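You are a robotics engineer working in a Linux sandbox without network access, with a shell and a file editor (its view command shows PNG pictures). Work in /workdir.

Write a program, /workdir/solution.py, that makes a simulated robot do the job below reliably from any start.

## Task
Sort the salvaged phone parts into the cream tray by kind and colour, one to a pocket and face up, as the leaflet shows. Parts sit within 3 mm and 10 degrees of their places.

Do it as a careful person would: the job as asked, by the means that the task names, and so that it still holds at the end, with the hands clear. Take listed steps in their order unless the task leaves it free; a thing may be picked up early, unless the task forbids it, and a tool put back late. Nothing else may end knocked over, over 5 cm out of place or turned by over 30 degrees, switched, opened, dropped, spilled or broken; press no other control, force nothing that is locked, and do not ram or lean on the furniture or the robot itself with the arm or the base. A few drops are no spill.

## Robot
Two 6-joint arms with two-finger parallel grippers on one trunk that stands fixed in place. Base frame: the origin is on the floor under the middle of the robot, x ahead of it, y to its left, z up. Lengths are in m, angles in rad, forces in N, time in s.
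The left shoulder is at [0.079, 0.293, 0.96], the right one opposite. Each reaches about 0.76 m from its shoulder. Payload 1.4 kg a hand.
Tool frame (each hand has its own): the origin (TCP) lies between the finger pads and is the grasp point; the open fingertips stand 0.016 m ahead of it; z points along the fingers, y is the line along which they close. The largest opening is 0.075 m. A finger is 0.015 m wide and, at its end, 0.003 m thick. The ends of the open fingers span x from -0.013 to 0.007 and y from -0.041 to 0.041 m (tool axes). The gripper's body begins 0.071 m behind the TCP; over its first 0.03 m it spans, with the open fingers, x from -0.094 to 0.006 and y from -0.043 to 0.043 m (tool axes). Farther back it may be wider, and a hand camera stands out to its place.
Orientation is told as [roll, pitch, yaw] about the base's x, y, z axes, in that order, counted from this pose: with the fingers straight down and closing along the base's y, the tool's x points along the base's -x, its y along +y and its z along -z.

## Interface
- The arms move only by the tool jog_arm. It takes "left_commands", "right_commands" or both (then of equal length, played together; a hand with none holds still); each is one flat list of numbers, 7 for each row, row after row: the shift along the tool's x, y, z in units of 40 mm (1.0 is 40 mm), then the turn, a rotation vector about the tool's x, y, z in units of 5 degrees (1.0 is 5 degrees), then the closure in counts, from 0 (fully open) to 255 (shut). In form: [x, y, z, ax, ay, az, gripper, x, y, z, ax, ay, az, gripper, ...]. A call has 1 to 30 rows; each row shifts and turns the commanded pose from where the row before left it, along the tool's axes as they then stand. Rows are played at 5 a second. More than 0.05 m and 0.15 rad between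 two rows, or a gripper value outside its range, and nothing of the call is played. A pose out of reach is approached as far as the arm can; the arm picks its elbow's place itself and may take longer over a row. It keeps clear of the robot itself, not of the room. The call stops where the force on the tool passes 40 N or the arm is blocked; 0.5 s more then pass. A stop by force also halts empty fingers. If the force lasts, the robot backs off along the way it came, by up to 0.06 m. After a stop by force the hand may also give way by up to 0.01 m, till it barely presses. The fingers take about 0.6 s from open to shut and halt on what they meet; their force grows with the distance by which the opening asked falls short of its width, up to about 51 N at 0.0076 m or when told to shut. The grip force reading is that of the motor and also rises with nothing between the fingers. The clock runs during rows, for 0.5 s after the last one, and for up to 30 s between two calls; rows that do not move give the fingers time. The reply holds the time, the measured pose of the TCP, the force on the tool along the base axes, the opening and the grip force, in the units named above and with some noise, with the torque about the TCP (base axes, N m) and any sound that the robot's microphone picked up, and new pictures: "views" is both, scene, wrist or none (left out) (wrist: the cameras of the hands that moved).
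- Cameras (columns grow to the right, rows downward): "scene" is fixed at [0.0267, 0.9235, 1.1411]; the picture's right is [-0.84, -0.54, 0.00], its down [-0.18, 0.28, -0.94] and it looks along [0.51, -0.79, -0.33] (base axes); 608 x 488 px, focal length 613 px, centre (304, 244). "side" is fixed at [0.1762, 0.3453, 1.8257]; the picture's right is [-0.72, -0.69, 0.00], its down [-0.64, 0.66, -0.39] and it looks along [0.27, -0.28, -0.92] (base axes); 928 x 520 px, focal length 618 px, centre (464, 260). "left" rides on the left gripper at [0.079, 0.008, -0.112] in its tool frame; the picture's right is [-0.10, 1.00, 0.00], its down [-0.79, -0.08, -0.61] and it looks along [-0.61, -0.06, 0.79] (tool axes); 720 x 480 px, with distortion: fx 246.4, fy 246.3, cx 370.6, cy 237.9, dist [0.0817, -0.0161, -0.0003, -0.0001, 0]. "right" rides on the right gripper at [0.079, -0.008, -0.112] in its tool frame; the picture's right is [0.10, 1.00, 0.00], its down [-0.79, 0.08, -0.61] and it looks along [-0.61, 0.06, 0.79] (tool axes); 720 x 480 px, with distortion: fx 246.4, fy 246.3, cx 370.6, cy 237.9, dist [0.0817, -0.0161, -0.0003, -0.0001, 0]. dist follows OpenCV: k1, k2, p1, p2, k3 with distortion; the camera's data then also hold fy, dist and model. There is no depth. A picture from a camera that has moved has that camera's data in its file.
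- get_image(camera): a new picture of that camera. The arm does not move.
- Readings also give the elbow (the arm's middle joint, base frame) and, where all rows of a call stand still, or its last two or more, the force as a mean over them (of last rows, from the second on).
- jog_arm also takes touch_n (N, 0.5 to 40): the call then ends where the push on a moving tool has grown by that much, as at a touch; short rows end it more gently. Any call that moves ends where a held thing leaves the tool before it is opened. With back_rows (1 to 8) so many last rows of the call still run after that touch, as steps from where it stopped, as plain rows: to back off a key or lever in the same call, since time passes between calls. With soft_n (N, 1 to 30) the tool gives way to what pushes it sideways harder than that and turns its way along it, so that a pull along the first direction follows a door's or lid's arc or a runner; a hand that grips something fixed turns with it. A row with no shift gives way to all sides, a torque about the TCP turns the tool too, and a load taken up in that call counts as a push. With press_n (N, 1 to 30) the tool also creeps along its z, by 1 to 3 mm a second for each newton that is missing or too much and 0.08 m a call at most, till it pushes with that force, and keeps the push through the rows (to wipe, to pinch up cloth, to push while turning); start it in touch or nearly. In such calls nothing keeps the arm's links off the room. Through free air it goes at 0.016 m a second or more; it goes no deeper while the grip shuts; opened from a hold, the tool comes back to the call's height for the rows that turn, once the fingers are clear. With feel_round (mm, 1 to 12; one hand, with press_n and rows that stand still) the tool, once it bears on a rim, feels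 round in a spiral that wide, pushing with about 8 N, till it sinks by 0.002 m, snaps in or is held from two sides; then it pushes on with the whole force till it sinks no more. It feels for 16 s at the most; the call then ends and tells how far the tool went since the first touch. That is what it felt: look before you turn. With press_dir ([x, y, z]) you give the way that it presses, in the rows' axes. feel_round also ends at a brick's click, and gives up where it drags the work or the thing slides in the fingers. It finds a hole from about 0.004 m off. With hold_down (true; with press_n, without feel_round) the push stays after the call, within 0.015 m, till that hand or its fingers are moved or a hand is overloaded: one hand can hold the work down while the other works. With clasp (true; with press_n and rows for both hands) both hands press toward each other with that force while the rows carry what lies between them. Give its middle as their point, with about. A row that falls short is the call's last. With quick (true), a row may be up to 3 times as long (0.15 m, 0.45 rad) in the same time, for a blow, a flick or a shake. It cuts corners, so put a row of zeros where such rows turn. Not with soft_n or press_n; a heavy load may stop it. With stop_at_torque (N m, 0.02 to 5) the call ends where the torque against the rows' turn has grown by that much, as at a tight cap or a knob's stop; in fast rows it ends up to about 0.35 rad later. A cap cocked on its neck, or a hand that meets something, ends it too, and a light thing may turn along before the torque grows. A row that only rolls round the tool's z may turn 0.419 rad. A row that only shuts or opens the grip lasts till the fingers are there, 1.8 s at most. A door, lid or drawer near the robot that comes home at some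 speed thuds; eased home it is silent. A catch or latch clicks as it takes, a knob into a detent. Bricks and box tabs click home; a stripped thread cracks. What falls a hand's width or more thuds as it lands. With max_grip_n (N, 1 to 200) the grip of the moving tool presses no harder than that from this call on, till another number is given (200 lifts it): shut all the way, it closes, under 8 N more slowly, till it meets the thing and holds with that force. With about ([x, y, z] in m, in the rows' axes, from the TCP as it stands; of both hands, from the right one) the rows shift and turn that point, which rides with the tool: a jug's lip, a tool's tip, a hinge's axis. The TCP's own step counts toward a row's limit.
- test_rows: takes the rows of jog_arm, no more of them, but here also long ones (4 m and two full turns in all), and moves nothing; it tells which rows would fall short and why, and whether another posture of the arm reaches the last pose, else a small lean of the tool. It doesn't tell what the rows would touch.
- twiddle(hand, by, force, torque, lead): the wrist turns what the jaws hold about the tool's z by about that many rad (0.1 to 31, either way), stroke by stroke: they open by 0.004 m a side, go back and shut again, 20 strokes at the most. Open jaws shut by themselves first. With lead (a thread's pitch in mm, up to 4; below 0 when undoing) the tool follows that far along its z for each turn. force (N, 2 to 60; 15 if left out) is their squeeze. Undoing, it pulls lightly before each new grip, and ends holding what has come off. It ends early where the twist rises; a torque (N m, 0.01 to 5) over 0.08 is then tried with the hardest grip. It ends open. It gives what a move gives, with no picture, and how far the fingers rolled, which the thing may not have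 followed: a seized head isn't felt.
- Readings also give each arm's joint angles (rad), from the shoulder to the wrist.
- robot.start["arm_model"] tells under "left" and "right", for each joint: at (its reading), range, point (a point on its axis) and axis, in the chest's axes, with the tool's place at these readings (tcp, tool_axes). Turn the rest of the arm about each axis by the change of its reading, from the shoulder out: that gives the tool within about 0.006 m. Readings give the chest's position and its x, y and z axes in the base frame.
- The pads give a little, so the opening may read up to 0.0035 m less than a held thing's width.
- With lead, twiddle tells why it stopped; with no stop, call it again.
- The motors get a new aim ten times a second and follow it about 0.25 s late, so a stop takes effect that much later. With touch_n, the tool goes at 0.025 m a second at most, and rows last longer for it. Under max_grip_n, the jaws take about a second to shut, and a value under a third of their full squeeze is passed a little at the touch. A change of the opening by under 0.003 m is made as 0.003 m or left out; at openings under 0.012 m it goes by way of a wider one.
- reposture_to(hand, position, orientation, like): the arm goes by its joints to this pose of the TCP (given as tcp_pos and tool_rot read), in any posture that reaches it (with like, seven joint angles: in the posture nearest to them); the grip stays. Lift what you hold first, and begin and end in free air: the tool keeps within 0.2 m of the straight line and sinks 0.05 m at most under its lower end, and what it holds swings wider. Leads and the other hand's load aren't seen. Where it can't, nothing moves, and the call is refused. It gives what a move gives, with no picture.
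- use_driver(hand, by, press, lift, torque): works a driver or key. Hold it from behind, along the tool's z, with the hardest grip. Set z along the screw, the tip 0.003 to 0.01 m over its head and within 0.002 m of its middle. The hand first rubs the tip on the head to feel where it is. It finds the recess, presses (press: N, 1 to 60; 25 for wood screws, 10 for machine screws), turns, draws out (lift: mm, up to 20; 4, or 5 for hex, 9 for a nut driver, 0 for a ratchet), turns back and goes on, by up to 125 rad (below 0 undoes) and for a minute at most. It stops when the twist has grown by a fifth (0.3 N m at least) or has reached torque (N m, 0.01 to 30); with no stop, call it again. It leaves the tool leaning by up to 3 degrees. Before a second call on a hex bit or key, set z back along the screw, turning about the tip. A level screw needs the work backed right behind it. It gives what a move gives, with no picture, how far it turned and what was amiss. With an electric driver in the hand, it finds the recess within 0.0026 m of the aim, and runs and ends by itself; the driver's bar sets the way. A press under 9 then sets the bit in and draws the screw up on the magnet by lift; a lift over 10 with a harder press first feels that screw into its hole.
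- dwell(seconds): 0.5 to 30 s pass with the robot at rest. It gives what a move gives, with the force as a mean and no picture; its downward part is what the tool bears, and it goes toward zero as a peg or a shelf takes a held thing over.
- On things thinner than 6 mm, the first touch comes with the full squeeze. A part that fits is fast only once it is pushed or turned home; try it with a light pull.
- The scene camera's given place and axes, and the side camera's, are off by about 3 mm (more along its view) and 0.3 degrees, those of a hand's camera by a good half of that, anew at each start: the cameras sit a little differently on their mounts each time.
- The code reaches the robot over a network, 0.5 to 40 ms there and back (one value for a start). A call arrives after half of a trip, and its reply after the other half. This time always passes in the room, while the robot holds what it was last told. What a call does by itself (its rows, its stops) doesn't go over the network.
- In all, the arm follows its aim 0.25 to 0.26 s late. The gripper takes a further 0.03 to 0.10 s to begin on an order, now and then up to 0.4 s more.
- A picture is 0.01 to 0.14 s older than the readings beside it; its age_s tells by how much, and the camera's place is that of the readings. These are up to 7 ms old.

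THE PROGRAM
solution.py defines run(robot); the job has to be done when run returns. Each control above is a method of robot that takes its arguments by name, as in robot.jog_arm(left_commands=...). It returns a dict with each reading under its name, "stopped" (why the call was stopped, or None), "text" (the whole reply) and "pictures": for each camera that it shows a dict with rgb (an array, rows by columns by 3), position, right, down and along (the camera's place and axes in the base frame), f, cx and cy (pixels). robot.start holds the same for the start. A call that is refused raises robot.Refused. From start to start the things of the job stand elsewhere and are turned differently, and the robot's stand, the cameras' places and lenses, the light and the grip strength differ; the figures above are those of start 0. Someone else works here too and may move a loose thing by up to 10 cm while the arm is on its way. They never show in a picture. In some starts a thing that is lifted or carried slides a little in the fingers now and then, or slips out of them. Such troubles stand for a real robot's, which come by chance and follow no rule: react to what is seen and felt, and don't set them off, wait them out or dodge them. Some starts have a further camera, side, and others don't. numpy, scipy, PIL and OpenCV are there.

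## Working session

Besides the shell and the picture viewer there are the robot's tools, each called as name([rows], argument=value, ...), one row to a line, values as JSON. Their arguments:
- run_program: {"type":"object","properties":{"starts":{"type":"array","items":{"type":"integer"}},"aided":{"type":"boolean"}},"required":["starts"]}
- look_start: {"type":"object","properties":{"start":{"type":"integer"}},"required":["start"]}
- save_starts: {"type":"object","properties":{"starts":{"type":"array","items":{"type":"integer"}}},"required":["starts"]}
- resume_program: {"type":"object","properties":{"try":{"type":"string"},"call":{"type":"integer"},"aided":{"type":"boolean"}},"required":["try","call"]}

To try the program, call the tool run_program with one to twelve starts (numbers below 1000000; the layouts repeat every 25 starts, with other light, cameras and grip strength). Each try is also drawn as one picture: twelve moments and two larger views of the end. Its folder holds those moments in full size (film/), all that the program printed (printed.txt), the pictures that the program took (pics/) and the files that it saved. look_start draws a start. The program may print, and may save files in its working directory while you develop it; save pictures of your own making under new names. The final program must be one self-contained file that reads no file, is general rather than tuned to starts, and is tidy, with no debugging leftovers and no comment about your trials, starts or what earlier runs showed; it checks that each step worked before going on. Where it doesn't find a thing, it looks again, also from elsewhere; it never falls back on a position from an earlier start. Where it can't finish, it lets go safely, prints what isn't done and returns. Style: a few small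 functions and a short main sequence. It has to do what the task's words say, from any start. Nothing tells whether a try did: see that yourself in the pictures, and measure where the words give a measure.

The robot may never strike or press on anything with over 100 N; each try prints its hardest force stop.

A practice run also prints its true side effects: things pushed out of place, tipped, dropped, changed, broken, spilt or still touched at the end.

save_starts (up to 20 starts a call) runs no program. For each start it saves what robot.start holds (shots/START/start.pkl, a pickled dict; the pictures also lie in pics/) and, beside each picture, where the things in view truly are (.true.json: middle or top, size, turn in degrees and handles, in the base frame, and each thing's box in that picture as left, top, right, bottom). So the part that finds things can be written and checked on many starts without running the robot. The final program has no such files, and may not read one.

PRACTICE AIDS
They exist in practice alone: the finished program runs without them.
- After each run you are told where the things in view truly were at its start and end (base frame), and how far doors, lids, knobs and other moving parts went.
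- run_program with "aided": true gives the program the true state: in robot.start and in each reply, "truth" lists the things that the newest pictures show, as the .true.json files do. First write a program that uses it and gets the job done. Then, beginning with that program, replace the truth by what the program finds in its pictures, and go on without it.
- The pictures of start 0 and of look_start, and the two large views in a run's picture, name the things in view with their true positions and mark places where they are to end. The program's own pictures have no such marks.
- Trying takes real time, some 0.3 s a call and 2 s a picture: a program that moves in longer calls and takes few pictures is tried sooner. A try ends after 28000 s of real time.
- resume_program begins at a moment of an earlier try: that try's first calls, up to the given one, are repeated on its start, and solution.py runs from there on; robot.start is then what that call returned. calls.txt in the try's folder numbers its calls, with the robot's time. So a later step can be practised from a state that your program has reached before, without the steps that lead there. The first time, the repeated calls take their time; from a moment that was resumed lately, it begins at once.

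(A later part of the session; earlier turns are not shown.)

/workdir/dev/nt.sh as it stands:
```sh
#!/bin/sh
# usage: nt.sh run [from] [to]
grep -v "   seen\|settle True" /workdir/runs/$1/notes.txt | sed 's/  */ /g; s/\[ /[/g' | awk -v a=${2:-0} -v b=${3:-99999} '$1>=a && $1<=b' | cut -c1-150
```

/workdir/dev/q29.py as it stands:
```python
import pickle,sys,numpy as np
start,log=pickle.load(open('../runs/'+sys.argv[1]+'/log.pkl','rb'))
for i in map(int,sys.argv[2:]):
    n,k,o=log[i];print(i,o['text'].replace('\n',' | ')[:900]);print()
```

```bash
cd /workdir/dev; cat p2_vision.py
```

```text
# ---------------------------------------------------------------- pictures

def finger_edges(width):
    lines = np.array([[(-11, 0.05, 9.3), (-26, 0.45, -7.5)], [(6.3, 3.9, 9), (6.3, 7.6, -11)], [(6.3, 10.3, -19), (6.3, 19.6, -41)]]) * MM
    return np.array([[*(a + (b - a) * t), *(b - a) / norm(b - a), 0, 0, 0, 0, 0] for side in (1, -1)
                     for a, b in (lines + [0, width / 2, 0]) * [1, side, 1] for t in np.linspace(0, 1, 12)])


def gripper_hulls(width):
    finger = np.array([(7, 0, 16), (7, 4, 16), (-8, 0, 15), (7, 9, -14), (-30, 0, -14)]) * MM
    root = np.array([(7, 0, -14), (7, 9, -14), (-30, 0, -14), (7, 26, -57), (7, 26, -75), (-60, 0, -45), (-60, 0, -75), (7, 0, -75)]) * MM
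    body = np.array(list(product((12, -94), (-50, 50), (-70, -150)))) * MM
    return [(h + [0, width / 2, 0]) * [1, s, 1] for h in (finger, root) for s in (1, -1)] + [body]


def sample(img, uv):
    uv = uv.astype(np.float32)
    return cv2.remap(img, uv[..., 0], uv[..., 1], cv2.INTER_CUBIC if img.dtype == np.float32 else cv2.INTER_NEAREST)


class View:
    """A hand camera's picture, with its pose T, the tray's pose if T was taken from that, and a mask of what the gripper leaves free."""

    def __init__(self, picture, mount=None, width=0, balance=1):
        axes = np.array([picture[k] for k in ('right', 'down', 'along')]).T
        self.lens, self.T = picture, pose(picture['position'], Rotation.from_matrix(axes).as_matrix())
        self.img = cv2.GaussianBlur(np.float32(picture['rgb'] * balance), (0, 0), 0.6)
        self.tray, self.free = None, np.ones(self.img.shape[:2], np.uint8)
        for hull in gripper_hulls(width) if mount is not None else []:
            cv2.fillConvexPoly(self.free, cv2.convexHull(self.pixels(hull, mount).round().astype(np.int32)), 0)
        self.free = cv2.erode(self.free, np.ones((3, 3)), borderValue=0)

    def pixels(self, P, T=None):
        T = self.T if T is None else T
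        q = (P - T[:3, 3]) @ T[:3, :3]
        x, y = np.moveaxis(q[..., :2] / np.maximum(q[..., 2:], 1e-2), -1, 0)
        k1, k2, p1, p2, _ = self.lens['dist']
        r2 = np.minimum(x * x + y * y, 3.6)
        d = 1 + k1 * r2 + k2 * r2 * r2
        x, y = x * d + 2 * p1 * x * y + p2 * (r2 + 2 * x * x), y * d + p1 * (r2 + 2 * y * y) + 2 * p2 * x * y
        return np.stack([self.lens['f'] * x + self.lens['cx'], self.lens['fy'] * y + self.lens['cy']], -1)

    def shows(self, E):
        """Which of these points are in sight."""
        return sample(self.free, self.pixels(E[None, :, :3]))[0] > 0

    def steepness(self, P):
        """The sine of the angle at which the camera looks down on points."""
        sight = self.T[:3, 3] - P
        return sight[..., 2] / norm(sight, axis=-1)

    def shows_well(self, part):
        return self.shows(placed(part.T, part.kind.edges)).mean() > 0.85 and self.steepness(part.T[:3, 3]) > 0.42

    def from_above(self, middle, shape):
        """The picture as a map of the level plane through middle, a pixel to the mm, and where that map is of use."""
        xs, ys = ((np.arange(n) - n // 2) * MM for n in shape)
        P = middle + np.stack(np.broadcast_arrays(xs[:, None], ys, 0), -1)
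        uv = self.pixels(P)
        return np.maximum(sample(self.img, uv), 0), sample(self.free, uv) * (norm(P - self.T[:3, 3], axis=2) < 0.3)

    @cached_property
    def chart(self):
        """The middle of a map of what lies ahead of the camera, the logarithms of its red, green and blue, and where it is of use."""
        middle = np.r_[self.T[:2, 3] + 0.1 * self.T[:2, 2], 0.003]
        img, valid = self.from_above(middle, (341, 421))
        return middle, np.moveaxis(np.log(img + 12), 2, 0), valid > 0

    def profiles(self, E, T, shifts):
        """Edge strength across each visible model edge, and how far a change of T shifts that edge."""
        P, t = E[:, :3].copy(), E[:, 3:6]
        sight = apply(inv(T), self.T[:3, 3]) - P
        facing = (sight * np.cross(t, [0, 0, 1])).sum(1) / norm(sight, axis=1)
        P[:, 2] -= (facing > 0) * E[:, 6]
        P = apply(T, P)
        uv = self.pixels(P)
        D = np.stack([self.pixels(P + step) - uv for step in np.eye(3) * 1e-5], 2) * 1e5
        n = unit(np.einsum('ijk,ik->ij', D, t @ T[:3, :3].T)[:, ::-1] * [1, -1])
        g = np.einsum('ij,ijk->ik', n, D)
        across = np.arange(shifts[0] - 2, shifts[-1] + 2.1, 0.5)
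        colours = sample(self.img, uv[:, None] + across[:, None] * n[:, None])
        step, outside = colours[:, 5:-3] - colours[:, 3:-5], unit(colours[:, :3].mean(1) + 1)
        dye = unit(E[:, 8:] - outside * (E[:, 8:] * outside).sum(1, keepdims=True))  # a contrast that is blind to shadows on the ground
        contrast = np.where(E[:, 7:8] == DYED, 2.2 * dye - 0.22 * outside, E[:, 8:])
        step = np.where(E[:, 8:].any(1)[:, None], np.einsum('ijk,ik->ij', step, contrast), norm(step, axis=2))
        line = (colours[:, 8:] + colours[:, :-8] - 2 * colours[:, 4:-4]).mean(2)
        seen = (sample(self.free, uv[None])[0] > 0) & ((E[:, 7] != FACING) | (facing > 0.2))
        return np.maximum(np.where(E[:, 7:8] == LINE, line, step), 0)[seen], np.c_[g, np.cross(P - T[:3, 3], g)][seen]


def search(S, J, shifts, sigma):
    """The change of pose, sampled within about sigma, that puts the most edges on strong ones."""
    S, best, dice = S / (S + 30), np.zeros(6), np.random.default_rng(0)
    for spread in (1.3, 0.5, 0.25, 0.12):
        D = best + dice.normal(size=(800, 6)) * sigma * spread
        D[0] = best
        k = np.clip((D @ J.T - shifts[0]) * 2 + 0.5, 0, len(shifts) - 1).astype(int)
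        best = D[(S[np.arange(len(S)), k].mean(1) - 0.002 * ((D / sigma) ** 2).sum(1)).argmax()]
    return best


def nearest_peaks(S, shifts):
    peaks = np.where((S[:, 1:-1] >= S[:, 2:]) & (S[:, 1:-1] > S[:, :-2]), S[:, 1:-1], 0)
    i, k = np.arange(len(S)), (peaks * np.exp(-(shifts[1:-1] / shifts[-1]) ** 2)).argmax(1)
    a, b, c = S[i, k], S[i, k + 1], S[i, k + 2]
    return shifts[k + 1] + 0.25 * np.clip((a - c) / np.minimum(a - 2 * b + c, -1e-6), -1, 1), np.clip((peaks[i, k] - 6) / 14, 0, 1)


def fit(E, prior, views, sigma, reaches=(8, 3, 2, 1.5)):
    """Moves an edge model onto the pictures. Gives its pose, the share of edges that agree, and the information matrix."""
    T, sigma = prior, np.array(sigma)
    stiffness = np.diag(sigma ** -2)
    for reach in reaches:
        shifts = np.arange(-reach, reach + 0.1, 0.5)
        S, J = (np.vstack(a) for a in zip(*[view.profiles(E, T, shifts) for view in views]))
        if len(S) < 8:
            return prior, 0, np.zeros((6, 6))
        if reach > 4:
            T = moved(T, search(S, J, shifts, sigma))
            continue
        e, weight = nearest_peaks(S, shifts)
        d = np.zeros(6)
        for scale in (0.6, 0.4, 0.3, 0.25):
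            w = weight / (1 + ((e - J @ d) / (scale * reach)) ** 2) ** 2 / 0.5 ** 2
            H = J.T @ (w[:, None] * J)
            d = np.linalg.solve(H + stiffness, J.T @ (w * e) - stiffness @ diff(T, prior))
        T = moved(T, d)
    return T, (weight * np.exp(-((e - J @ d) / 0.7) ** 2)).sum() / max(len(S), 20), H


# ---------------------------------------------------------------- finding things

LYING, RESTING = [0.002, 0.002, 0.002, 0.05, 0.05, 0.12], [0.001, 0.001, 0.0008, 0.02, 0.02, 0.1]


def matches(feature, valid, poly, holes, yaws, least):
    """Poses on a map at which the feature is high in a shape and low around it, with their correlation, the best first."""
    half, scores = int(norm(poly, axis=1).max() + 4), []
    feature, valid = (cv2.copyMakeBorder(m.astype(np.float32), *[half] * 4, cv2.BORDER_CONSTANT) for m in (feature, valid))
    for yaw in yaws:
        T = level([0, 0, 0], yaw)
        shape = paint(np.zeros((2 * half + 1,) * 2, np.float32), poly, T, 1)
        window = cv2.dilate(shape, np.ones((7, 7)))
        for hole in holes:
            paint(shape, hole, T, 0)
        n = window.sum()
        shape = (shape - shape.sum() / n) * window
        both, mean, square = (cv2.matchTemplate(m, t / n, cv2.TM_CCORR) for m, t in ((feature, shape), (feature, window), (feature ** 2, window)))
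        scores.append(both / np.sqrt((square - mean ** 2 + 0.02) * (shape ** 2).sum() / n))
    best, which = np.max(scores, 0) * valid[half:-half, half:-half], np.argmax(scores, 0)
    peaks = np.argwhere((best == cv2.dilate(best, np.ones((13, 13)))) & (best > least))
    return [(level([*(p - np.array(best.shape) // 2) * MM, 0], yaws[which[*p]]), best[*p]) for p in sorted(peaks, key=lambda p: -best[*p])]


def colour_of(kind, T, view):
    """The colour of a part of this kind at T, or None if the picture shows something else there. Bezels and modules count as black."""
    def logs(spots):
        return np.log(np.maximum(sample(view.img, view.pixels(apply(T, np.c_[spots, [kind.face] * len(spots)] * MM))[None])[0], 0) + 12)

    def off(seen, hue):
        return norm(seen[:, ::2] - seen[:, 1:2] - hue, axis=1)

    seen = logs(kind.spots)
    if kind.hues:
        votes = {colour: (np.minimum(off(seen, hue), off(seen, np.multiply(hue, 1.4))) < 0.14 + 0.3 * norm(hue)).mean()
                 for colour, hue in kind.hues.items()}
        return max(votes, key=votes.get) if max(votes.values()) > 0.2 else None
    if kind is BEZEL_BACK:
        right = np.vstack([logs(kind.spots * r) for r in (0.2, 0.55, 0.9)]).std(0).max() < 0.08 and off(seen, 0).mean() < 0.3
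    elif kind is MODULE_BACK:
        right = (np.median(seen, 0) @ [[1, 0], [0, 1], [-1, -1]] > [1.06, 0.65]).all()
    elif kind is ON_ITS_SIDE:
        right = off(seen, 0).mean() < 0.25 and (np.median(logs(kind.spots + [3.4, 0]) - seen, 0) @ [[1, 1], [0, 0], [0, -1]] > 0.35).all()
    else:
        lens, ring, body = (logs(kind.spots * r) for r in (0.14, 0.54, 0.95))
        plain = np.percentile(off(ring, 0), 75) < 0.25 and ((body - ring).mean(1) > 0.15).mean() > 0.7
        right = plain and (np.median(lens, 0) - np.percentile(ring, 30, 0)) @ [-0.5, -0.5, 1] > 0.08
    return 'black' if right else None


def shows_recess(view, holder):
    """Whether a picture shows a wall of the recess that tells a holder's face from its back."""
    T, dips = fit(holder.edges, holder.T, [view], LYING)[0], []
    for a, b in zip(RECESS, np.roll(RECESS, -1, 0)):
        P = np.linspace(a, b, 14)[2:-2] + np.arange(-1.5, 4, 0.25)[:, None, None] * unit(b - a)[::-1] * [-1, 1]
        across = np.log(sample(view.img, view.pixels(apply(T, np.insert(P, 2, HOLDER.face, 2) * MM))).mean(1).clip(0) + 8)
        dips.append((np.minimum(across[:8], across[14:]) - across[6:14]).max())
    return max(dips) > 0.12


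def slid(T, eye, z):
    """The pose that the eye sees in the same direction at the height z."""
    return pose(eye + (T[:3, 3] - eye) * (z - eye[2]) / (T[2, 3] - eye[2]), T[:3, :3])


def resting(part, T, ground):
    """The pose in which a part at T comes to rest on the ground."""
    P = part.layer(0, -1.2, 2.5) @ T[:3, :3].T
    *slope, z = linprog([0, 0, 1], -np.c_[P[:, :2], np.ones(len(P))], -ground[cells(P + T[:3, 3])], bounds=(-0.8, 0.8)).x
    R = Rotation.align_vectors([[*-np.array(slope), 1]], [T[:3, 2]])[0].as_matrix()
    return pose([*T[:2, 3], z], R @ T[:3, :3])


def refit(part, T, like, view, sigma):
    """Fits a part from the height and tilt of the pose like, with its face where the picture shows that of T."""
    face = np.array([0, 0, part.kind.face * MM])
    T = slid(pose(apply(T, face), like[:3, :3]), view.T[:3, 3], apply(like, face)[2]) @ pose(-face)
    return fit(part.edges, T, [view], sigma, (5, 3, 2, 1.5))[:2]


def aslant(part, T, view, ground):
    """The best fit for a part that may lie on something unknown. A module is too small to show its distance: tipped, it is taken to touch the ground."""
    tilts = [(0, 0), *disc(0.35, n=6), *disc(0.7, n=10)]
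    likes = [T] + [pose([0, 0, z], turn([*tilt, 0]) @ turn([0, 0, heading(T) + yaw]))
                   for z, tilt, yaw in product((-0.002, 0.004), tilts, (0, 0.8) if part.kind is MODULE else (0,))]
    best = max((refit(part, T, like, view, [0.002] * 3 + [0.1, 0.1, 0.25]) for like in likes), key=lambda f: f[1])[0]
    best, share = max((refit(part, best, raised(best, dz), view, LYING) for dz in (-0.003, 0, 0.003)), key=lambda f: f[1])
    if part.kind is MODULE and best[2, 2] < 0.94:
        underside = apply(best, part.layer(0))
        best = refit(part, best, raised(best, ground[cells(underside)].min() - underside[:, 2].min()), view, RESTING)[0]
    return best, share


def locate(part, view, ground, spread, enough):
    """A part's pose near part.T and the share of its edges that agree. It rests on the ground, unless not enough of them agree with that."""
    T = fit(part.edges, part.T, [view], [spread, spread, 0.001, 0.02, 0.02, 0.1], (max(5, spread * 3000), 5, 3, 2, 1.5))[0]
    rests = [resting(part, moved(T, [*shift, 0, 0, 0, 0]), ground) for shift in [(0, 0), *disc(0.003, n=6), *disc(0.007, n=8)]]
    firsts = [refit(part, T, rest, view, RESTING)[0] for rest in {tuple(np.rint(rest[2] * [12, 12, 0, 700])): rest for rest in rests}.values()]
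    best = max((refit(part, S, resting(part, S, ground), view, RESTING) for S in firsts), key=lambda f: f[1] + 0.06 * (f[0][2, 2] > 0.999))
    free = aslant(part, T, view, ground) if best[1] < enough else best
    return free if free[1] > max(best[1] + 0.12, 0.56) else best


def patches(view, ground, kind, feature, least):
    """The poses on the ground, well in sight, at which a feature of the view's chart has the shape of a part, with how well that matches."""
    middle, _, valid = view.chart
    yaws = np.radians([0] if kind in (BEZEL, MODULE) else np.arange(0, 360 / kind.symmetry, 12))
    for T, score in matches(np.where(valid, feature - np.median(feature[valid]), 0), valid, kind.tinted, kind.holes, yaws, least)[:30]:
        T = pose(middle) @ T
        for _ in range(2):
            T = slid(T, view.T[:3, 3], ground[cells(T[:3, 3])] + kind.face * MM)
        if view.shows_well(Part(kind, None, T := raised(T, -kind.face * MM))):
            yield T, score


def best_turn(part, view, turns, sigma, reaches):
    starts = [part.T @ level([0, 0, 0], yaw) for yaw in np.radians(turns)]
    return max((fit(part.edges, T, [view], sigma, (*reaches, 5, 3, 2, 1.5))[:2] for T in starts), key=lambda f: f[1])


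def find_parts(view, ground, lost):
    """The parts that a picture seems to show, each with how well its shape matched. The kinds named as lost may also lie tumbled."""
    (red, green, blue), found = view.chart[1], []
    ungreen = 2 * red - 5.2 * green + 2.8 * blue
    features = [(BOARD, -blue, 0.38), (BOARD, ungreen, 0.38), (BOARD_BACK, -blue, 0.5), (BOARD_BACK, ungreen, 0.5),
                (HOLDER, red - np.minimum(green, blue), 0.35),
                (BEZEL, -green, 0.38), (BEZEL_BACK, -2 * green, 0.5), (BEZEL_BACK, 4 * (blue - red), 0.5), (BEZEL_BACK, red - blue, 0.5),
                (MODULE, 3 * blue - 1.5 * (red + green), 0.29), (ON_ITS_SIDE, 2 * red - 1.2 * blue, 0.3), (MODULE_BACK, red - blue, 0.5)]
    for kind, feature, least in features:
        for T, score in patches(view, ground, kind, feature, least) if kind.name in lost or not kind.tumbled else ():
            if colour := colour_of(kind, T, view):
                T, share = best_turn(Part(kind, colour, T), view, (0, 22, 45, 68) if kind in (BEZEL, MODULE) else (0, 180), LYING, ())
                found += [(Part(kind, colour, T, share * score), score)] if share > 0.27 else []
    return sorted(found, key=lambda f: -f[0].trust)


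def find_strays(view, ground, sort, known):
    """Like find_parts, for a lost flat part among others: it is tried on the dark patches that the known outlines and poses don't cover."""
    middle, logs, valid = view.chart
    darkness, found = -logs.min(0), []
    for outline, T in known:
        paint(darkness, outline, pose(-middle) @ slid(T, view.T[:3, 3], middle[2]), np.median(darkness[valid]))
    for kind in (BOARD, BOARD_BACK) if sort.kind is BOARD else (sort.kind,):
        for T, score in islice(patches(view, ground, kind, darkness, 0.4), 2):
            part = Part(kind, sort.colour, T, score)
            part.T, share = best_turn(part, view, (0, 22, 45, 68) if kind is BEZEL else (-20, 0, 20, 160, 180, 200), np.multiply(LYING, 1.5), (10,))
            found += [(part, score)] if share > 0.22 else []
    return found


def find_mat(views):
    """The pose of the blue mat in these pictures, or None."""
    total, count = np.zeros(MAP), np.zeros(MAP)
    for view in views:
        img, valid = view.from_above([0, 0, MAT_TOP], MAP)
        total, count = total + valid * np.log((img[..., 2] + 12) / (img[..., 0] + 12)), count + valid
    if not count.any():
        return None
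    blueness = total / np.maximum(count, 1)
    blue = (blueness > np.percentile(blueness[count > 0], 35) + 0.3) & (count > 0)
    for outline in cv2.findContours(cv2.morphologyEx(blue.T.astype(np.uint8), cv2.MORPH_OPEN, np.ones((9, 9))), cv2.RETR_EXTERNAL, cv2.CHAIN_APPROX_SIMPLE)[0]:
        a, b, c, _ = sorted((cv2.boxPoints(cv2.minAreaRect(outline)) - np.array(MAP) // 2) * MM, key=lambda p: p[0])
        if abs(norm(a - b) - 0.19) < 0.012 and norm(c - a) > 0.22:
            yaw = np.arctan((a - b)[0] / (b - a)[1])
            return level([*(a + b) / 2, 0], yaw) @ pose([0.16, 0, 0])
```

```bash
cd /workdir/dev; ./nt.sh 040_start104 90 300; echo ------; ./nt.sh 037_start103 240 400
```

```text
91 locate module black share 0.83 moved [-0.2 0.2 0.1 6. ] z -6.7 tilt 0.4 | loc None view 90
93 locate module black share 0.68 moved [-0.1 -0.1 0.3 2.3] z -6.7 tilt 0.4 | loc None view 92
97 shut 13.5 tip [-220.6 367.4 -5.6]
100 obs 0.94 [0.6 -0.4 -0.1]
100 in hand [-0.7 0.1 -0.2 -0.2 0.1 1. ] 0.52 wide [-1.5 0.9 -24.4] 0.54 view 99
102 obs 0.87 [0.4 -0. 0. ]
105 obs 0.86 [-0.2 -0.2 -0.8]
105 RELEASE module [-0.5 0. 3.6 -5.8 -2.6 -1555.2] tip z 5.0
108 obs 0.87 [-0. -0.2 -0.7]
108 locate module black share 0.62 moved [0.1 -0.1 0.2 50.5] z 0.2 tilt 0.4 | loc 0.87 [-0. -0.2 -0.7] view 107
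108 LIES module [-0.5 -0.1 0.2 -4.1 -6.1 -1504.7] seated
108 PLAN module [234.3 -281.4 -7. -2.4 1.6 742.2] 0.64 ('right', 50, 0, 1, 0) to [-155. -10. 0.] s 2.8
111 locate module black share 0.63 moved [2.9 2.3 0.2 -47.1] z -6.8 tilt 0.2 | loc None view 110
121 shut 13.3 tip [237. -278.2 -6.8]
126 refind False share 0.16 1.4 s view 125
126 obs 0.16 [3. -1.6 -6.2]
126 in hand [-0.5 0.3 -0.1 -5.9 6.1 3.2] 0.47 wide [0.3 -0.7 130. ] 0.57 view 125
154 settle False 16 [4.8 7.1 7.5 -24.3 1.3 17.6]
170 settle False 16 [5.2 6.9 7.2 -33.4 3.1 20.3]
186 settle False 16 [4.7 6.9 6.2 -33.6 -8.5 13.4]
202 settle False 16 [4.6 6.1 5.7 -26.8 -4.7 12.1]
218 settle False 16 [4.5 5.3 5. -48. 0.4 10.6]
218 FAILED the hand did not settle
219 shut 13.5 tip [-150.2 -3.4 3.3]
223 go failed False [-15.7 -25.8 -32.5 -139.8 76.4 -21.3]
239 settle False 16 [-9.5 -8.7 2.4 -47.4 62.8 -0.5]
244 go failed False [-14.3 -23.7 -23.9 -120.1 53.3 -13.3]
244 EXAMINE [-175.7 -39.1 -7. ]
248 go failed False [-11.3 -20.3 -14.1 -97.8 43. -10.2]
252 go failed False [-19.4 -10. 27.5 -117.9 64.4 -12.5]
254 refind True share 0.1 1.4 s view 253
254 TRAY MOVED [-152.4 24.2 0. 0. 0. -301.1]
258 there module [-182.1 -43. 0.2 -3.8 2.5 1347.8] 0.71 False
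258 PLAN module [-182.1 -43. 0.2 -3.8 2.5 1347.8] 0.71 ('left', 8, 2, 0, 0) to [-189. 137.4 -301.1] s 1.4
262 go failed False [-21.4 -10.6 23.3 -105.5 70.7 -13.5]
264 locate module black share 0.68 moved [0. -0.2 -0.3 8.6] z -0.1 tilt 0.2 | loc 0.78 [-0.3 0.3 -1.8] view 263
266 locate module black share 0.58 moved [-0.1 0.2 0.2 -27.4] z 0.1 tilt 0.6 | loc 0.72 [-0.1 -0.1 -0.9] view 265
268 shut 13.3 tip [-181.7 -35.8 2.1]
271 obs 0.87 [-0.5 -0.6 0.4]
271 in hand [0.5 0.1 0.1 1.1 -24.6 -0.4] 0.62 wide [1. -1. -41.] 0.62 view 270
274 obs 0.83 [-0.6 -0.3 0.2]
277 obs 0.76 [-0.4 -0.4 0. ]
277 RELEASE module [0. 0.1 3.5 -50.8 11. 3129.5] tip z 5.7
280 obs 0.81 [-0.4 -0.3 0. ]
280 locate module black share 0.73 moved [-0.2 0.8 0.3 11.4] z 0.3 tilt 0.6 | loc 0.81 [-0.4 -0.3 0. ] view 279
280 LIES module [-0.2 0.9 0.3 -2. 16. 3141.4] seated
280 SETUP 10 152.5 True
284 go failed False [-19.7 -11.9 21.6 -93.6 60.9 -9.1]
286 locate module black share 0.71 moved [-0.1 0.1 -0. -10.6] z 0.3 tilt 0.2 | loc 0.84 [0.2 -0.5 0. ] view 285
288 locate module black share 0.58 moved [-0.1 0.1 -0. 27.4] z 0.2 tilt 0.3 | loc 0.81 [-0.3 -0.8 0.2] view 287
291 shut 13.3 tip [-198.7 141.4 3.8]
294 obs 0.74 [-0.1 -0.9 0.7]
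294 in hand [-0.2 0.1 -0.2 -0.9 -5.7 2.4] 0.42 wide [-0.2 -0.2 -11.1] 0.44 view 293
297 obs 0.73 [-0.8 -0.5 -0. ]
------
242 obs 0.67 [0. -0.1 -0.4]
244 obs 0.69 [-0.4 -0.4 -0.4]
244 RELEASE black board [-0.6 -0.5 10.6 15.5 7.7 -8.6] tip z 6.6
247 obs 0.62 [-0.4 -0.2 -1.3]
247 locate board black share 0.75 moved [0.9 -0.4 0.5 -15.4] z 0.5 tilt 0.4 | loc 0.62 [-0.4 -0.2 -1.3] view 246
247 LIES black board [0.4 -0.8 0.5 -0.2 6.3 -24. ] seated
247 PLAN red holder [-27.9 -256.3 2.5 -6.8 2.8 18.7] 0.7 ('right', 32, 0, 0) to [-7.3 -65.2 0. ] s 0.5
251 locate holder red share 0.82 moved [-0.1 0. 0.5 -0.3] z 3.1 tilt 0.1 | loc 0.83 [-0.2 0.6 1. ] view 250
253 locate holder red share 0.78 moved [-0. -0.2 0.1 3.5] z 3.1 tilt 0.2 | loc 0.75 [0.3 0.6 0.9] view 252
258 shut 35.2 tip [-28.1 -256.7 0.8]
261 obs 0.71 [0.2 -0.2 0.1]
261 in hand [-0.5 -0.1 -0.5 4. 2.9 -3.5] 0.8 wide [-0. -1.3 6.3] 0.81 view 260
264 obs 0.72 [0.2 0. 0. ]
280 settle False 16 [0.8 0.9 1.5 -30.2 44.3 15. ]
281 obs 0.71 [-0.2 0.2 -0.8]
297 settle False 16 [1.2 1.4 -1.4 -44.6 63. 7. ]
298 obs 0.68 [0.2 0.3 -0.6]
314 settle False 16 [2.5 2.2 4.7 -62.8 84.1 8.1]
315 obs 0.71 [0.3 0.7 -1.1]
331 settle False 16 [1.4 1.1 -1.3 -61.1 89. -30.7]
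332 obs 0.71 [0.4 0. -0.8]
348 settle False 16 [4.2 3.6 6.8 -48.9 78.9 -25.1]
349 obs 0.71 [0.9 0.7 -0.2]
349 FAILED the hand did not settle
350 shut 35.2 tip [-3.1 -60.8 13.4]
358 EXAMINE [-149.1 -41.9 -7. ]
364 there module [-173.9 3. -7. -1.9 -1.5 570.8] 0.91 False
364 there red holder [-149.3 -41.9 -7.3 -1.4 -8.7 1023.5] 0.79 False
366 RECESS red holder True [-43.3 61.4 66. ] view 365
366 PLAN red holder [-149.3 -41.9 -7.3 -1.4 -8.7 1023.5] 0.79 ('left', 27, 0, 0) to [-7.3 -65.2 0. ] s 0.4
371 locate holder red share 0.9 moved [-0.2 -0.2 0.4 -4.9] z -7.0 tilt 0.6 | loc 0.91 [1.1 0.7 -0.4] view 370
373 locate holder red share 0.86 moved [-0.3 -0. 0.2 6. ] z -6.8 tilt 0.3 | loc 0.88 [1.7 0.6 -0.5] view 372
376 shut 35.1 tip [-150.3 -44. -5.9]
379 obs 0.71 [0.2 0.7 -0.4]
379 in hand [-0.6 -0.1 -0.1 0.5 -5.6 -3.8] 0.8 wide [-0.8 0.1 -6.9] 0.8 view 378
381 obs 0.74 [0.5 0.2 -0.3]
384 obs 0.72 [0.7 0.7 -0.5]
384 RELEASE red holder [0.4 -0. 5.6 13. -15.2 -7.3] tip z 6.1
387 obs 0.69 [0.3 1.2 -1.1]
387 locate holder red share 0.74 moved [-1.5 0. 1.3 11.9] z 1.3 tilt 0.2 | loc 0.69 [0.3 1.2 -1.1] view 386
387 LIES red holder [-1.1 0. 1.3 -3.1 0.2 4.7] seated
391 RECESS red holder True [79. 1.2 61.2] view 390
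391 PLAN red holder [39. -253. 3.3 4. -5.8 -3078.2] 0.77 ('right', 27, 2, 2) to [-155. -45. -1570.8] s 1.6
393 locate holder red share 0.87 moved [0.6 -0.1 -0. 9.7] z 3.3 tilt 0.6 | loc 0.57 [0.3 -0.4 0.5] view 392
395 locate holder red share 0.82 moved [0.2 0.5 0.1 -0.8] z 3.1 tilt 0.4 | loc 0.61 [1. 0.2 0.2] view 394
399 shut 35.3 tip [39.4 -252.5 1. ]
```

```bash
cd /workdir/dev; ./nt.sh 037_start102 150 260; echo ------; ./nt.sh 037_start106 310 400
```

```text
151 obs 0.77 [-0.5 -3.2 -3.1]
151 in hand [-0.1 -0.1 -0.3 8.7 1.1 -17. ] 0.56 wide [0.6 -1.5 10. ] 0.56 view 150
157 obs 0.76 [0.1 -0.2 -2.6]
157 locate board green share 0.74 moved [1.3 0.6 -0.1 -14.6] z -7.1 tilt 0.3 | loc 0.76 [0.1 -0.2 -2.6] view 156
157 LIES green board [0.2 -0.6 -0.1 -5.1 -0.4 -4. ] False
157 PLAN green board [-154.8 -10.6 -7.1 -2. -6.2 -2360.2] 0.59 ('left', 27, 0, 0) to [86.5 0.1 0.7] s 0.4
160 locate board None share 0.42 moved [-0.9 -0.4 0.3 -12.2] z -6.8 tilt 1.3 | loc 0.61 [1. -2.7 -0.3] view 159
162 locate board None share 0.57 moved [-0.1 -0.6 0.6 6. ] z -6.4 tilt 1.2 | loc 0.61 [-1.1 -0.2 -0.2] view 161
169 shut 43.4 tip [-152.8 -7.1 -5.6]
173 obs 0.76 [0.1 0.2 -0.6]
173 in hand [-0.8 0.1 -0.5 -1.9 17.8 2. ] 0.63 wide [-0.7 -0.6 20.6] 0.63 view 172
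175 obs 0.65 [0. 0.1 -0.3]
178 obs 0.6 [0. 0.1 -0.8]
178 RELEASE green board [0. 0. 4.6 25.1 7.3 -12. ] tip z 5.4
181 obs 0.62 [-0.3 0.5 -1.6]
181 locate board green share 0.65 moved [0.1 0.5 -0.1 -15.5] z -0.1 tilt 0.5 | loc 0.62 [-0.3 0.5 -1.6] view 180
181 LIES green board [0.1 0.5 -0.1 6.1 7.3 -27.6] seated
181 PLAN green board [52.9 347.4 2.8 -0. 1.8 -2983.1] 0.4 ('left', 16, 2, 2) to [-155. -10. -2356.2] s 1.1
183 locate board green share 0.59 moved [-0. -1.2 0.1 -10.8] z 3.0 tilt 0.1 | loc None view 182
186 locate board green share 0.6 moved [0.2 -0.4 0.1 5.1] z 3.1 tilt 0.2 | loc None view 185
190 shut 43.1 tip [55. 346. -0.4]
193 obs 0.7 [-0.3 0.5 -1.7]
193 in hand [0.6 -0.1 0.3 6.9 -1. -4.1] 0.7 wide [0.4 0.6 -4.1] 0.71 view 192
197 obs 0.65 [-0.1 0. -1.7]
197 locate board green share 0.73 moved [0.5 -0.2 -0.1 -8.4] z -7.1 tilt 0.2 | loc 0.65 [-0.1 0. -1.7] view 196
197 LIES green board [-2.3 2. -0.1 -3.1 -2.6 -7.1] False
197 PLAN green board [-157.3 -8. -7.1 1.6 -4.9 -2363.3] 0.58 ('left', 22, 0, 0) to [47.4 0. 0.7] s 0.3
199 locate board None share 0.36 moved [-0.6 -0.3 0.4 23.8] z -6.7 tilt 0.5 | loc 0.69 [-0.2 0.1 -0.1] view 198
199 locate board None share 0.37 moved [-0.6 -0.4 0.4 24.7] z -6.7 tilt 0.6 | loc 0.69 [-0.2 0.1 -0.1] view 198
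199 FAILED it is not there
199 EXAMINE [-157.3 -8. -7.1]
205 there module [-161.7 105.5 -7.2 1.8 -7. 255. ] 0.74 False
205 there green board [-157.3 -8. -7.5 4. 4.4 -2368.5] 0.51 False
205 PLAN green board [-157.3 -8. -7.5 4. 4.4 -2368.5] 0.51 ('left', 16, 0, 0) to [47.4 0. 0.7] s 0.4
207 locate board None share 0.38 moved [-0.7 0.3 0.4 3.7] z -7.0 tilt 0.5 | loc 0.71 [-1.2 0.1 -0.2] view 206
207 locate board None share 0.37 moved [-0.7 0.3 0.4 2.6] z -7.0 tilt 0.5 | loc 0.71 [-1.2 0.1 -0.2] view 206
207 FAILED it is not there
207 EXAMINE [-157.3 -8. -7.5]
213 there module [-161.7 105.5 -7.2 1.8 -7. 255. ] 0.74 False
213 there green board [-157.5 -8. -7.3 9.3 4. -2370.4] 0.49 False
213 PLAN green board [-157.5 -8. -7.3 9.3 4. -2370.4] 0.49 ('left', 36, 0, 0) to [47.4 0. 0.7] s 0.4
215 locate board None share 0.51 moved [-0.5 -0.5 0.4 -5.8] z -6.8 tilt 1.1 | loc 0.76 [-0.1 -1.2 0.2] view 214
217 locate board green share 0.66 moved [-0.3 -0.6 0.3 23.5] z -6.7 tilt 1.3 | loc 0.59 [0.3 -0.3 0.6] view 216
223 shut 43.4 tip [-154.4 -6.3 -5.9]
227 obs 0.72 [0.4 0.1 0.4]
227 in hand [-1.1 0.1 -0.7 -3.3 11.3 9.5] 0.58 wide [-1.5 -0.1 13.6] 0.58 view 226
230 obs 0.68 [0.4 0.1 -1.3]
232 obs 0.69 [0.7 0. 0.4]
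232 RELEASE green board [0.7 -0.4 6.9 9.8 -1.6 1.8] tip z 7.3
235 obs 0.65 [-0.1 0.4 -0.7]
235 locate board green share 0.61 moved [0. -0.1 -0.1 -17. ] z -0.1 tilt 0.5 | loc 0.65 [-0.1 0.4 -0.7] view 234
235 LIES green board [0.7 -0.5 -0.1 1.2 9.4 -15.2] seated
235 PLAN black board [55.2 255.3 3.1 3.9 -1.8 85. ] 0.58 ('left', 36, 0, 0) to [86.5 -100.2 0.7] s 0.4
237 refind False share 0.38 1.1 s view 236
237 locate board black share 0.63 moved [-2.7 -0. -1. 7.9] z 2.1 tilt 1.5 | loc 0.38 [0.4 -3.4 2.3] view 236
240 locate board black share 0.61 moved [1.8 -1. 0. -13.6] z 3.0 tilt 0.1 | loc 0.47 [0.2 -1.6 2.1] view 239
243 shut 43.1 tip [51.5 254.5 2.4]
246 obs 0.65 [-0.2 0.6 -1.7]
246 in hand [-0.7 0. -0.3 -4.7 -5.9 0.5] 0.63 wide [-0.7 -0.2 -6.8] 0.63 view 245
250 obs 0.63 [-0.8 0.7 -3.5]
250 RELEASE black board [-0.1 -0.2 10.7 -0.4 3.1 -2.1] tip z 8.0
253 obs 0.55 [-0.7 1. -2.8]
253 locate board black share 0.58 moved [0.3 0.1 -0.2 27.8] z -0.2 tilt 0.7 | loc 0.55 [-0.7 1. -2.8] view 252
253 LIES black board [0.2 -0.1 -0.2 8.3 8.9 25.7] seated
253 PLAN black board [-70.9 349.3 2.9 6.2 11.3 -125. ] 0.54 ('left', 32, 0, 0) to [47.4 -100.3 0.7] s 0.3
256 refind False share 0.36 0.9 s view 255
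256 locate board black share 0.58 moved [-3.3 1.7 -0.6 6.6] z 2.3 tilt 1.8 | loc 0.36 [1.2 1.2 0.4] view 255
258 locate board black share 0.59 moved [-0.7 -0.2 -0.6 -7.7] z 2.4 tilt 1.4 | loc None view 257
------
313 locate holder red share 0.8 moved [-0.4 -0.3 0.3 0.3] z 3.3 tilt 0.2 | loc 0.47 [-0.5 0.2 -0.5] view 312
319 shut 35.2 tip [-8.2 -274.9 -0.3]
322 obs 0.72 [1.1 -0.6 0.2]
322 in hand [1.4 -0.1 0.4 5.6 -0.6 -8.6] 0.81 wide [2.4 -1.5 8.9] 0.84 view 321
326 obs 0.71 [0.4 -0.5 -1.4]
328 obs 0.74 [1. -0.1 0.7]
333 obs 0.73 [0.9 -0.3 -0.2]
333 RELEASE red holder [-0.2 -0.5 8.8 -8.1 8.8 3.1] tip z 6.5
336 obs 0.7 [0.2 -0.6 -1.7]
336 locate holder red share 0.75 moved [0.3 0. 0.1 19.7] z 0.1 tilt 0.3 | loc 0.7 [0.2 -0.6 -1.7] view 335
336 LIES red holder [0.1 -0.5 0.1 -5.7 -0.8 22.9] seated
336 PLAN red holder [59.6 -288.7 3.6 33.8 -0.5 2956.2] 0.63 ('right', 27, 2, 2) to [-155. -10. -1570.8] s 1.4
338 locate holder red share 0.88 moved [0.5 0.6 -0.4 9.3] z 3.2 tilt 0.2 | loc None view 337
341 locate holder red share 0.82 moved [-1.1 -0.3 0.2 3.2] z 3.2 tilt 0.4 | loc None view 340
344 shut 35.5 tip [58.2 -288.8 2.7]
347 obs 0.74 [-0.4 0.3 -1.7]
347 in hand [1.6 0.2 1.3 -11.5 -15.9 20.6] 0.77 wide [1. 2.4 -18.4] 0.82 view 346
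353 obs 0.76 [-0.3 0.8 -2.1]
353 locate holder red share 0.9 moved [-0.8 1.4 -0.1 6. ] z -7.1 tilt 0.6 | loc 0.76 [-0.3 0.8 -2.1] view 352
353 LIES red holder [-0. 1.3 -0.1 7.6 7.3 -4.5] False
353 PLAN red holder [-155. -8.7 -7.1 0.2 11.7 -1575.2] 0.72 ('left', 27, 0, 0) to [-7.3 -124.4 0. ] s 0.4
357 locate holder None share 0.0 moved [0. 0.1 0.1 0. ] z -7.0 tilt 0.0 | loc 0.76 [-1.3 -0.4 -1.5] view 356
357 locate holder None share 0.0 moved [0. 0.1 0.1 -0. ] z -7.0 tilt 0.0 | loc 0.76 [-1.3 -0.4 -1.5] view 356
357 FAILED it is not there
357 EXAMINE [-155. -8.7 -7.1]
363 there red holder [-148.9 -76.1 -6.8 -20.2 -6.4 -1559.4] 0.89 False
367 RECESS red holder True [5.1 -76.3 64.4] view 366
367 PLAN red holder [-148.9 -76.1 -6.8 -20.2 -6.4 -1559.4] 0.89 ('left', 27, 0, 0) to [-7.3 -124.4 0. ] s 0.5
371 locate holder red share 0.9 moved [-0.2 1. 0.5 -3.6] z -6.4 tilt 0.9 | loc 0.78 [-1.2 0.4 -0.9] view 370
373 locate holder red share 0.84 moved [0.1 0. 0.4 -1.8] z -6.6 tilt 0.7 | loc 0.73 [-1.1 -0.1 -1.2] view 372
377 shut 35.2 tip [-149.3 -74.9 -7. ]
380 obs 0.73 [0.6 0.7 -2.2]
380 in hand [0.2 0. 0.1 0.9 -4.7 -3.6] 0.79 wide [0.5 -0.3 1.9] 0.8 view 379
382 obs 0.71 [0.8 0.4 -1.7]
387 obs 0.68 [0.4 0.3 -2.8]
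395 obs 0.71 [0.3 0.8 -4.1]
395 RELEASE red holder [0.3 0.4 4.3 -10.5 -12.3 6.2] tip z 4.3
398 obs 0.73 [0.3 0.5 -3.4]
398 locate holder red share 0.76 moved [-0.5 0. 0.6 -6.9] z 0.6 tilt 0.4 | loc 0.73 [0.3 0.5 -3.4] view 397
398 LIES red holder [-0.2 0.5 0.6 -2.8 -7.1 -0.9] seated
398 PLAN yellow holder [-24.2 -368. 3.5 -14.9 15.2 2900. ] 0.65 ('right', 16, 2, 2) to [-155. -10. -785.4] s 1.2
```

```bash
cd /workdir/dev; cat q20.py; python q20.py 037_start103 256 300; python q29.py 037_start103 270 279
```

```text
import pickle,sys,numpy as np
np.set_printoptions(precision=1,suppress=True,linewidth=200)
start,log=pickle.load(open('../runs/'+sys.argv[1]+'/log.pkl','rb'))
for i in range(int(sys.argv[2]),int(sys.argv[3])):
    n,k,o=log[i]
    s='left' if 'left_commands' in k or k.get('camera')=='left' else 'right'
    if n=='get_image': print(i,n);continue
    print(i,s,len(k[s+'_commands'])//7,np.array(o[s+'_tcp_pos'])*1e3,np.array(o[s+'_tool_rot'])*57.3,'F',o[s+'_wrist_force'],'w',o[s+'_grip_width'],o[s+'_finger_force'],o['t'],o['stopped'])
256 right 3 [ 499.  -148.1  741.6] [  1.  -29.7   3. ] F [1.7, 0.0, -2.9] w 0.0472 0.1 420.7 None
257 right 1 [ 499.2 -147.8  742. ] [  0.9 -29.8   3.3] F [0.9, 0.5, 0.3] w 0.0352 12.7 422.3 None
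258 right 4 [ 500.2 -146.9  773.5] [  1.1 -30.2   3.3] F [-0.5, 0.2, -2.6] w 0.0352 13.1 423.6 None
259 right 21 [520.8  42.6 772.1] [  0.7 -29.9   1.4] F [-9.5, -9.8, 0.8] w 0.0352 13.6 428.3 None
260 get_image
261 right 3 [521.1  43.4 755.1] [  0.8 -29.6   1.4] F [-0.3, -0.9, 2.3] w 0.0352 13.0 429.5 None
262 right 2 [520.1  41.9 752.2] [  0.3 -29.1   1.7] F [-2.5, -2.6, 1.4] w 0.0352 13.8 430.4 None
263 get_image
264 right 2 [521.9  44.1 746.4] [  0.5 -29.2   1.3] F [0.9, 2.0, 0.2] w 0.0352 13.6 431.4 None
265 right 3 [520.   41.2 747. ] [ -0.2 -28.5   1.8] F [-2.7, -1.6, -1.7] w 0.0352 13.3 432.5 None
266 right 2 [522.5  41.9 750. ] [  0.3 -28.9   0.3] F [-4.9, -4.4, 0.1] w 0.0352 12.8 433.4 None
267 right 2 [523.   44.2 747.4] [  0.  -28.6   2.5] F [6.8, 6.5, -0.9] w 0.0352 12.9 434.5 None
268 right 2 [521.8  43.1 750.3] [ -0.8 -28.1   3.5] F [-4.6, -3.7, 0.0] w 0.0352 13.0 435.4 None
269 right 2 [522.8  43.6 749.2] [ -0.8 -28.2   3.8] F [-2.8, -2.3, 1.4] w 0.0352 13.5 436.3 None
270 right 2 [522.9  44.4 753.3] [ -0.7 -28.2   3.5] F [-1.8, -0.6, -0.2] w 0.0352 13.4 437.2 None
271 right 2 [522.   43.3 748.5] [ -1.3 -27.6   3.9] F [-3.5, -3.9, 0.7] w 0.0352 13.5 438.1 None
272 right 2 [519.9  41.8 748.6] [ -1.5 -27.    3.6] F [-1.2, -1.2, -1.1] w 0.0352 13.3 439.1 None
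273 right 2 [521.7  42.5 750. ] [ -1.1 -27.6   1.9] F [-4.4, -4.2, -1.1] w 0.0352 13.1 440.0 None
274 right 2 [522.2  43.5 749.4] [ -1.  -27.6   2.6] F [-2.6, -1.5, 0.7] w 0.0352 13.2 440.9 None
275 right 2 [520.5  42.2 750.8] [ -1.3 -27.1   2.4] F [-3.2, -4.2, 0.3] w 0.0352 13.7 441.8 None
276 right 2 [522.2  42.7 750.3] [ -0.5 -27.6  -0.1] F [-3.5, -2.6, 1.5] w 0.0352 13.7 442.7 None
277 right 2 [521.7  43.2 748. ] [ -0.8 -27.2   1.9] F [-5.7, -4.6, 1.2] w 0.0352 13.1 443.6 None
278 right 2 [521.8  42.5 749.4] [ -1.3 -27.2   3.1] F [-1.8, -0.9, -1.6] w 0.0352 13.3 444.6 None
279 right 2 [521.6  42.8 749.4] [ -1.3 -27.2   3.1] F [1.3, 0.4, -1.0] w 0.0352 13.3 445.5 None
280 get_image
281 right 2 [521.9  42.5 749.6] [ -1.5 -27.4   3.1] F [1.6, 0.8, -1.3] w 0.0352 13.0 446.5 None
282 right 2 [520.6  42.4 751.5] [ -1.5 -27.    2.7] F [-3.0, -2.8, -0.3] w 0.0352 13.2 447.4 None
283 right 2 [521.7  43.2 751.2] [ -0.7 -27.4   0.1] F [-2.9, -3.4, 2.4] w 0.0352 13.0 448.4 None
284 right 2 [523.3  43.8 751.1] [ -0.8 -27.7   1. ] F [-0.4, -0.8, 0.8] w 0.0352 13.2 449.3 None
285 right 2 [522.7  43.7 750.6] [ -0.9 -27.6   1. ] F [-3.2, -3.6, 1.0] w 0.0352 13.6 450.2 None
286 right 2 [521.9  43.1 753. ] [ -1.1 -27.3   0.9] F [-4.9, -4.7, 0.3] w 0.0352 13.6 451.1 None
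287 right 2 [522.9  43.1 752.7] [ -1.  -27.4   0.8] F [-4.0, -3.4, 1.1] w 0.0352 13.5 452.0 None
288 right 2 [521.7  43.1 750.1] [ -1.3 -27.    2.2] F [-6.7, -5.1, 2.1] w 0.0352 13.8 453.0 None
289 right 2 [523.   43.7 753.3] [ -1.5 -27.1   2.8] F [6.6, 6.0, -1.1] w 0.0352 13.4 453.9 None
290 right 2 [522.1  43.  750. ] [ -1.9 -27.    3.5] F [-5.4, -4.9, 1.2] w 0.0352 13.2 454.8 None
291 right 2 [522.2  43.5 750.7] [ -1.7 -27.1   3. ] F [4.3, 2.4, 0.0] w 0.0352 13.1 455.7 None
292 right 2 [522.8  44.7 754.7] [ -1.3 -27.1   2.3] F [4.5, 3.8, 0.3] w 0.0352 13.3 456.6 None
293 right 2 [524.   44.4 749.8] [ -1.7 -27.    3.1] F [-3.6, -2.8, 0.2] w 0.0352 13.9 457.6 None
294 right 2 [524.4  43.9 752.1] [ -1.8 -26.9   3.1] F [-6.6, -4.6, -0.9] w 0.0352 12.7 458.5 None
295 right 2 [523.6  43.2 751. ] [ -2.  -26.7   3.2] F [-4.9, -3.6, 0.3] w 0.0352 13.2 459.4 None
296 right 2 [522.7  43.2 747.4] [ -2.2 -26.2   3. ] F [-2.5, -2.5, 0.5] w 0.0352 12.8 460.3 None
297 get_image
298 right 2 [525.3  44.5 753.5] [ -2.1 -26.6   3.3] F [1.7, 1.6, 0.7] w 0.0352 13.2 461.3 None
299 right 2 [524.4  44.7 751.1] [ -2.1 -26.1   2.6] F [-6.7, -4.9, 1.3] w 0.0352 12.9 462.2 None
270 t: 437.2 | left_tcp_pos: [0.2925, 0.4398, 0.8776] | left_tool_rot: [-0.033, 0.047, 0.047] | left_wrist_force: [3.0, 0.0, -0.7] | left_moment: [0.06, -0.02, 0.01] | left_grip_width: 0.0505 | left_finger_force: 0.0 | left_joint angles: [-0.48, 0.276, 0.0, 1.936, 0.986, 1.56, -0.433] | left_elbow: [0.1418, 0.3419, 1.214] | right_tcp_pos: [0.5229, 0.0444, 0.7533] | right_tool_rot: [-0.012, -0.492, 0.061] | right_wrist_force: [-1.8, -0.6, -0.2] | right_moment: [-0.02, 0.03, 0.0] | right_grip_width: 0.0352 | right_finger_force: 13.4 | right_joint angles: [0.682, 1.246, 0.0, 0.787, 0.703, 1.861, 0.565] | right_elbow: [0.2701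, -0.1301, 1.0438] | right joints allow a turn about the tool's z of: [1.396, -2.618] | chest position: [-0.0003, 0.0, 0.96] | chest axes: [[1.0, 0.0, 0.0], [0.0, 1.0, 0.0], [0.0, 0.0, 1.0]]

279 t: 445.5 | left_tcp_pos: [0.2922, 0.4397, 0.8776] | left_tool_rot: [-0.035, 0.047, 0.047] | left_wrist_force: [2.6, 0.6, -0.2] | left_moment: [0.03, 0.0, 0.05] | left_grip_width: 0.0505 | left_finger_force: 0.1 | left_joint angles: [-0.482, 0.276, 0.0, 1.937, 0.986, 1.56, -0.433] | left_elbow: [0.1411, 0.3422, 1.2139] | right_tcp_pos: [0.5216, 0.0428, 0.7494] | right_tool_rot: [-0.023, -0.475, 0.054] | right_wrist_force: [1.3, 0.4, -1.0] | right_moment: [-0.02, 0.0, 0.0] | right_grip_width: 0.0352 | right_finger_force: 13.3 | right_joint angles: [0.682, 1.272, 0.0, 0.744, 0.744, 1.862, 0.576] | right_elbow: [0.2707, -0.128, 1.037] | right joints allow a turn about the tool's z of: [1.396, -2.618] | chest position: [-0.0003, 0.0, 0.96] | chest axes: [[1.0, 0.0, 0.0], [0.0, 1.0, 0.0], [0.0, 0.0, 1.0]]
```

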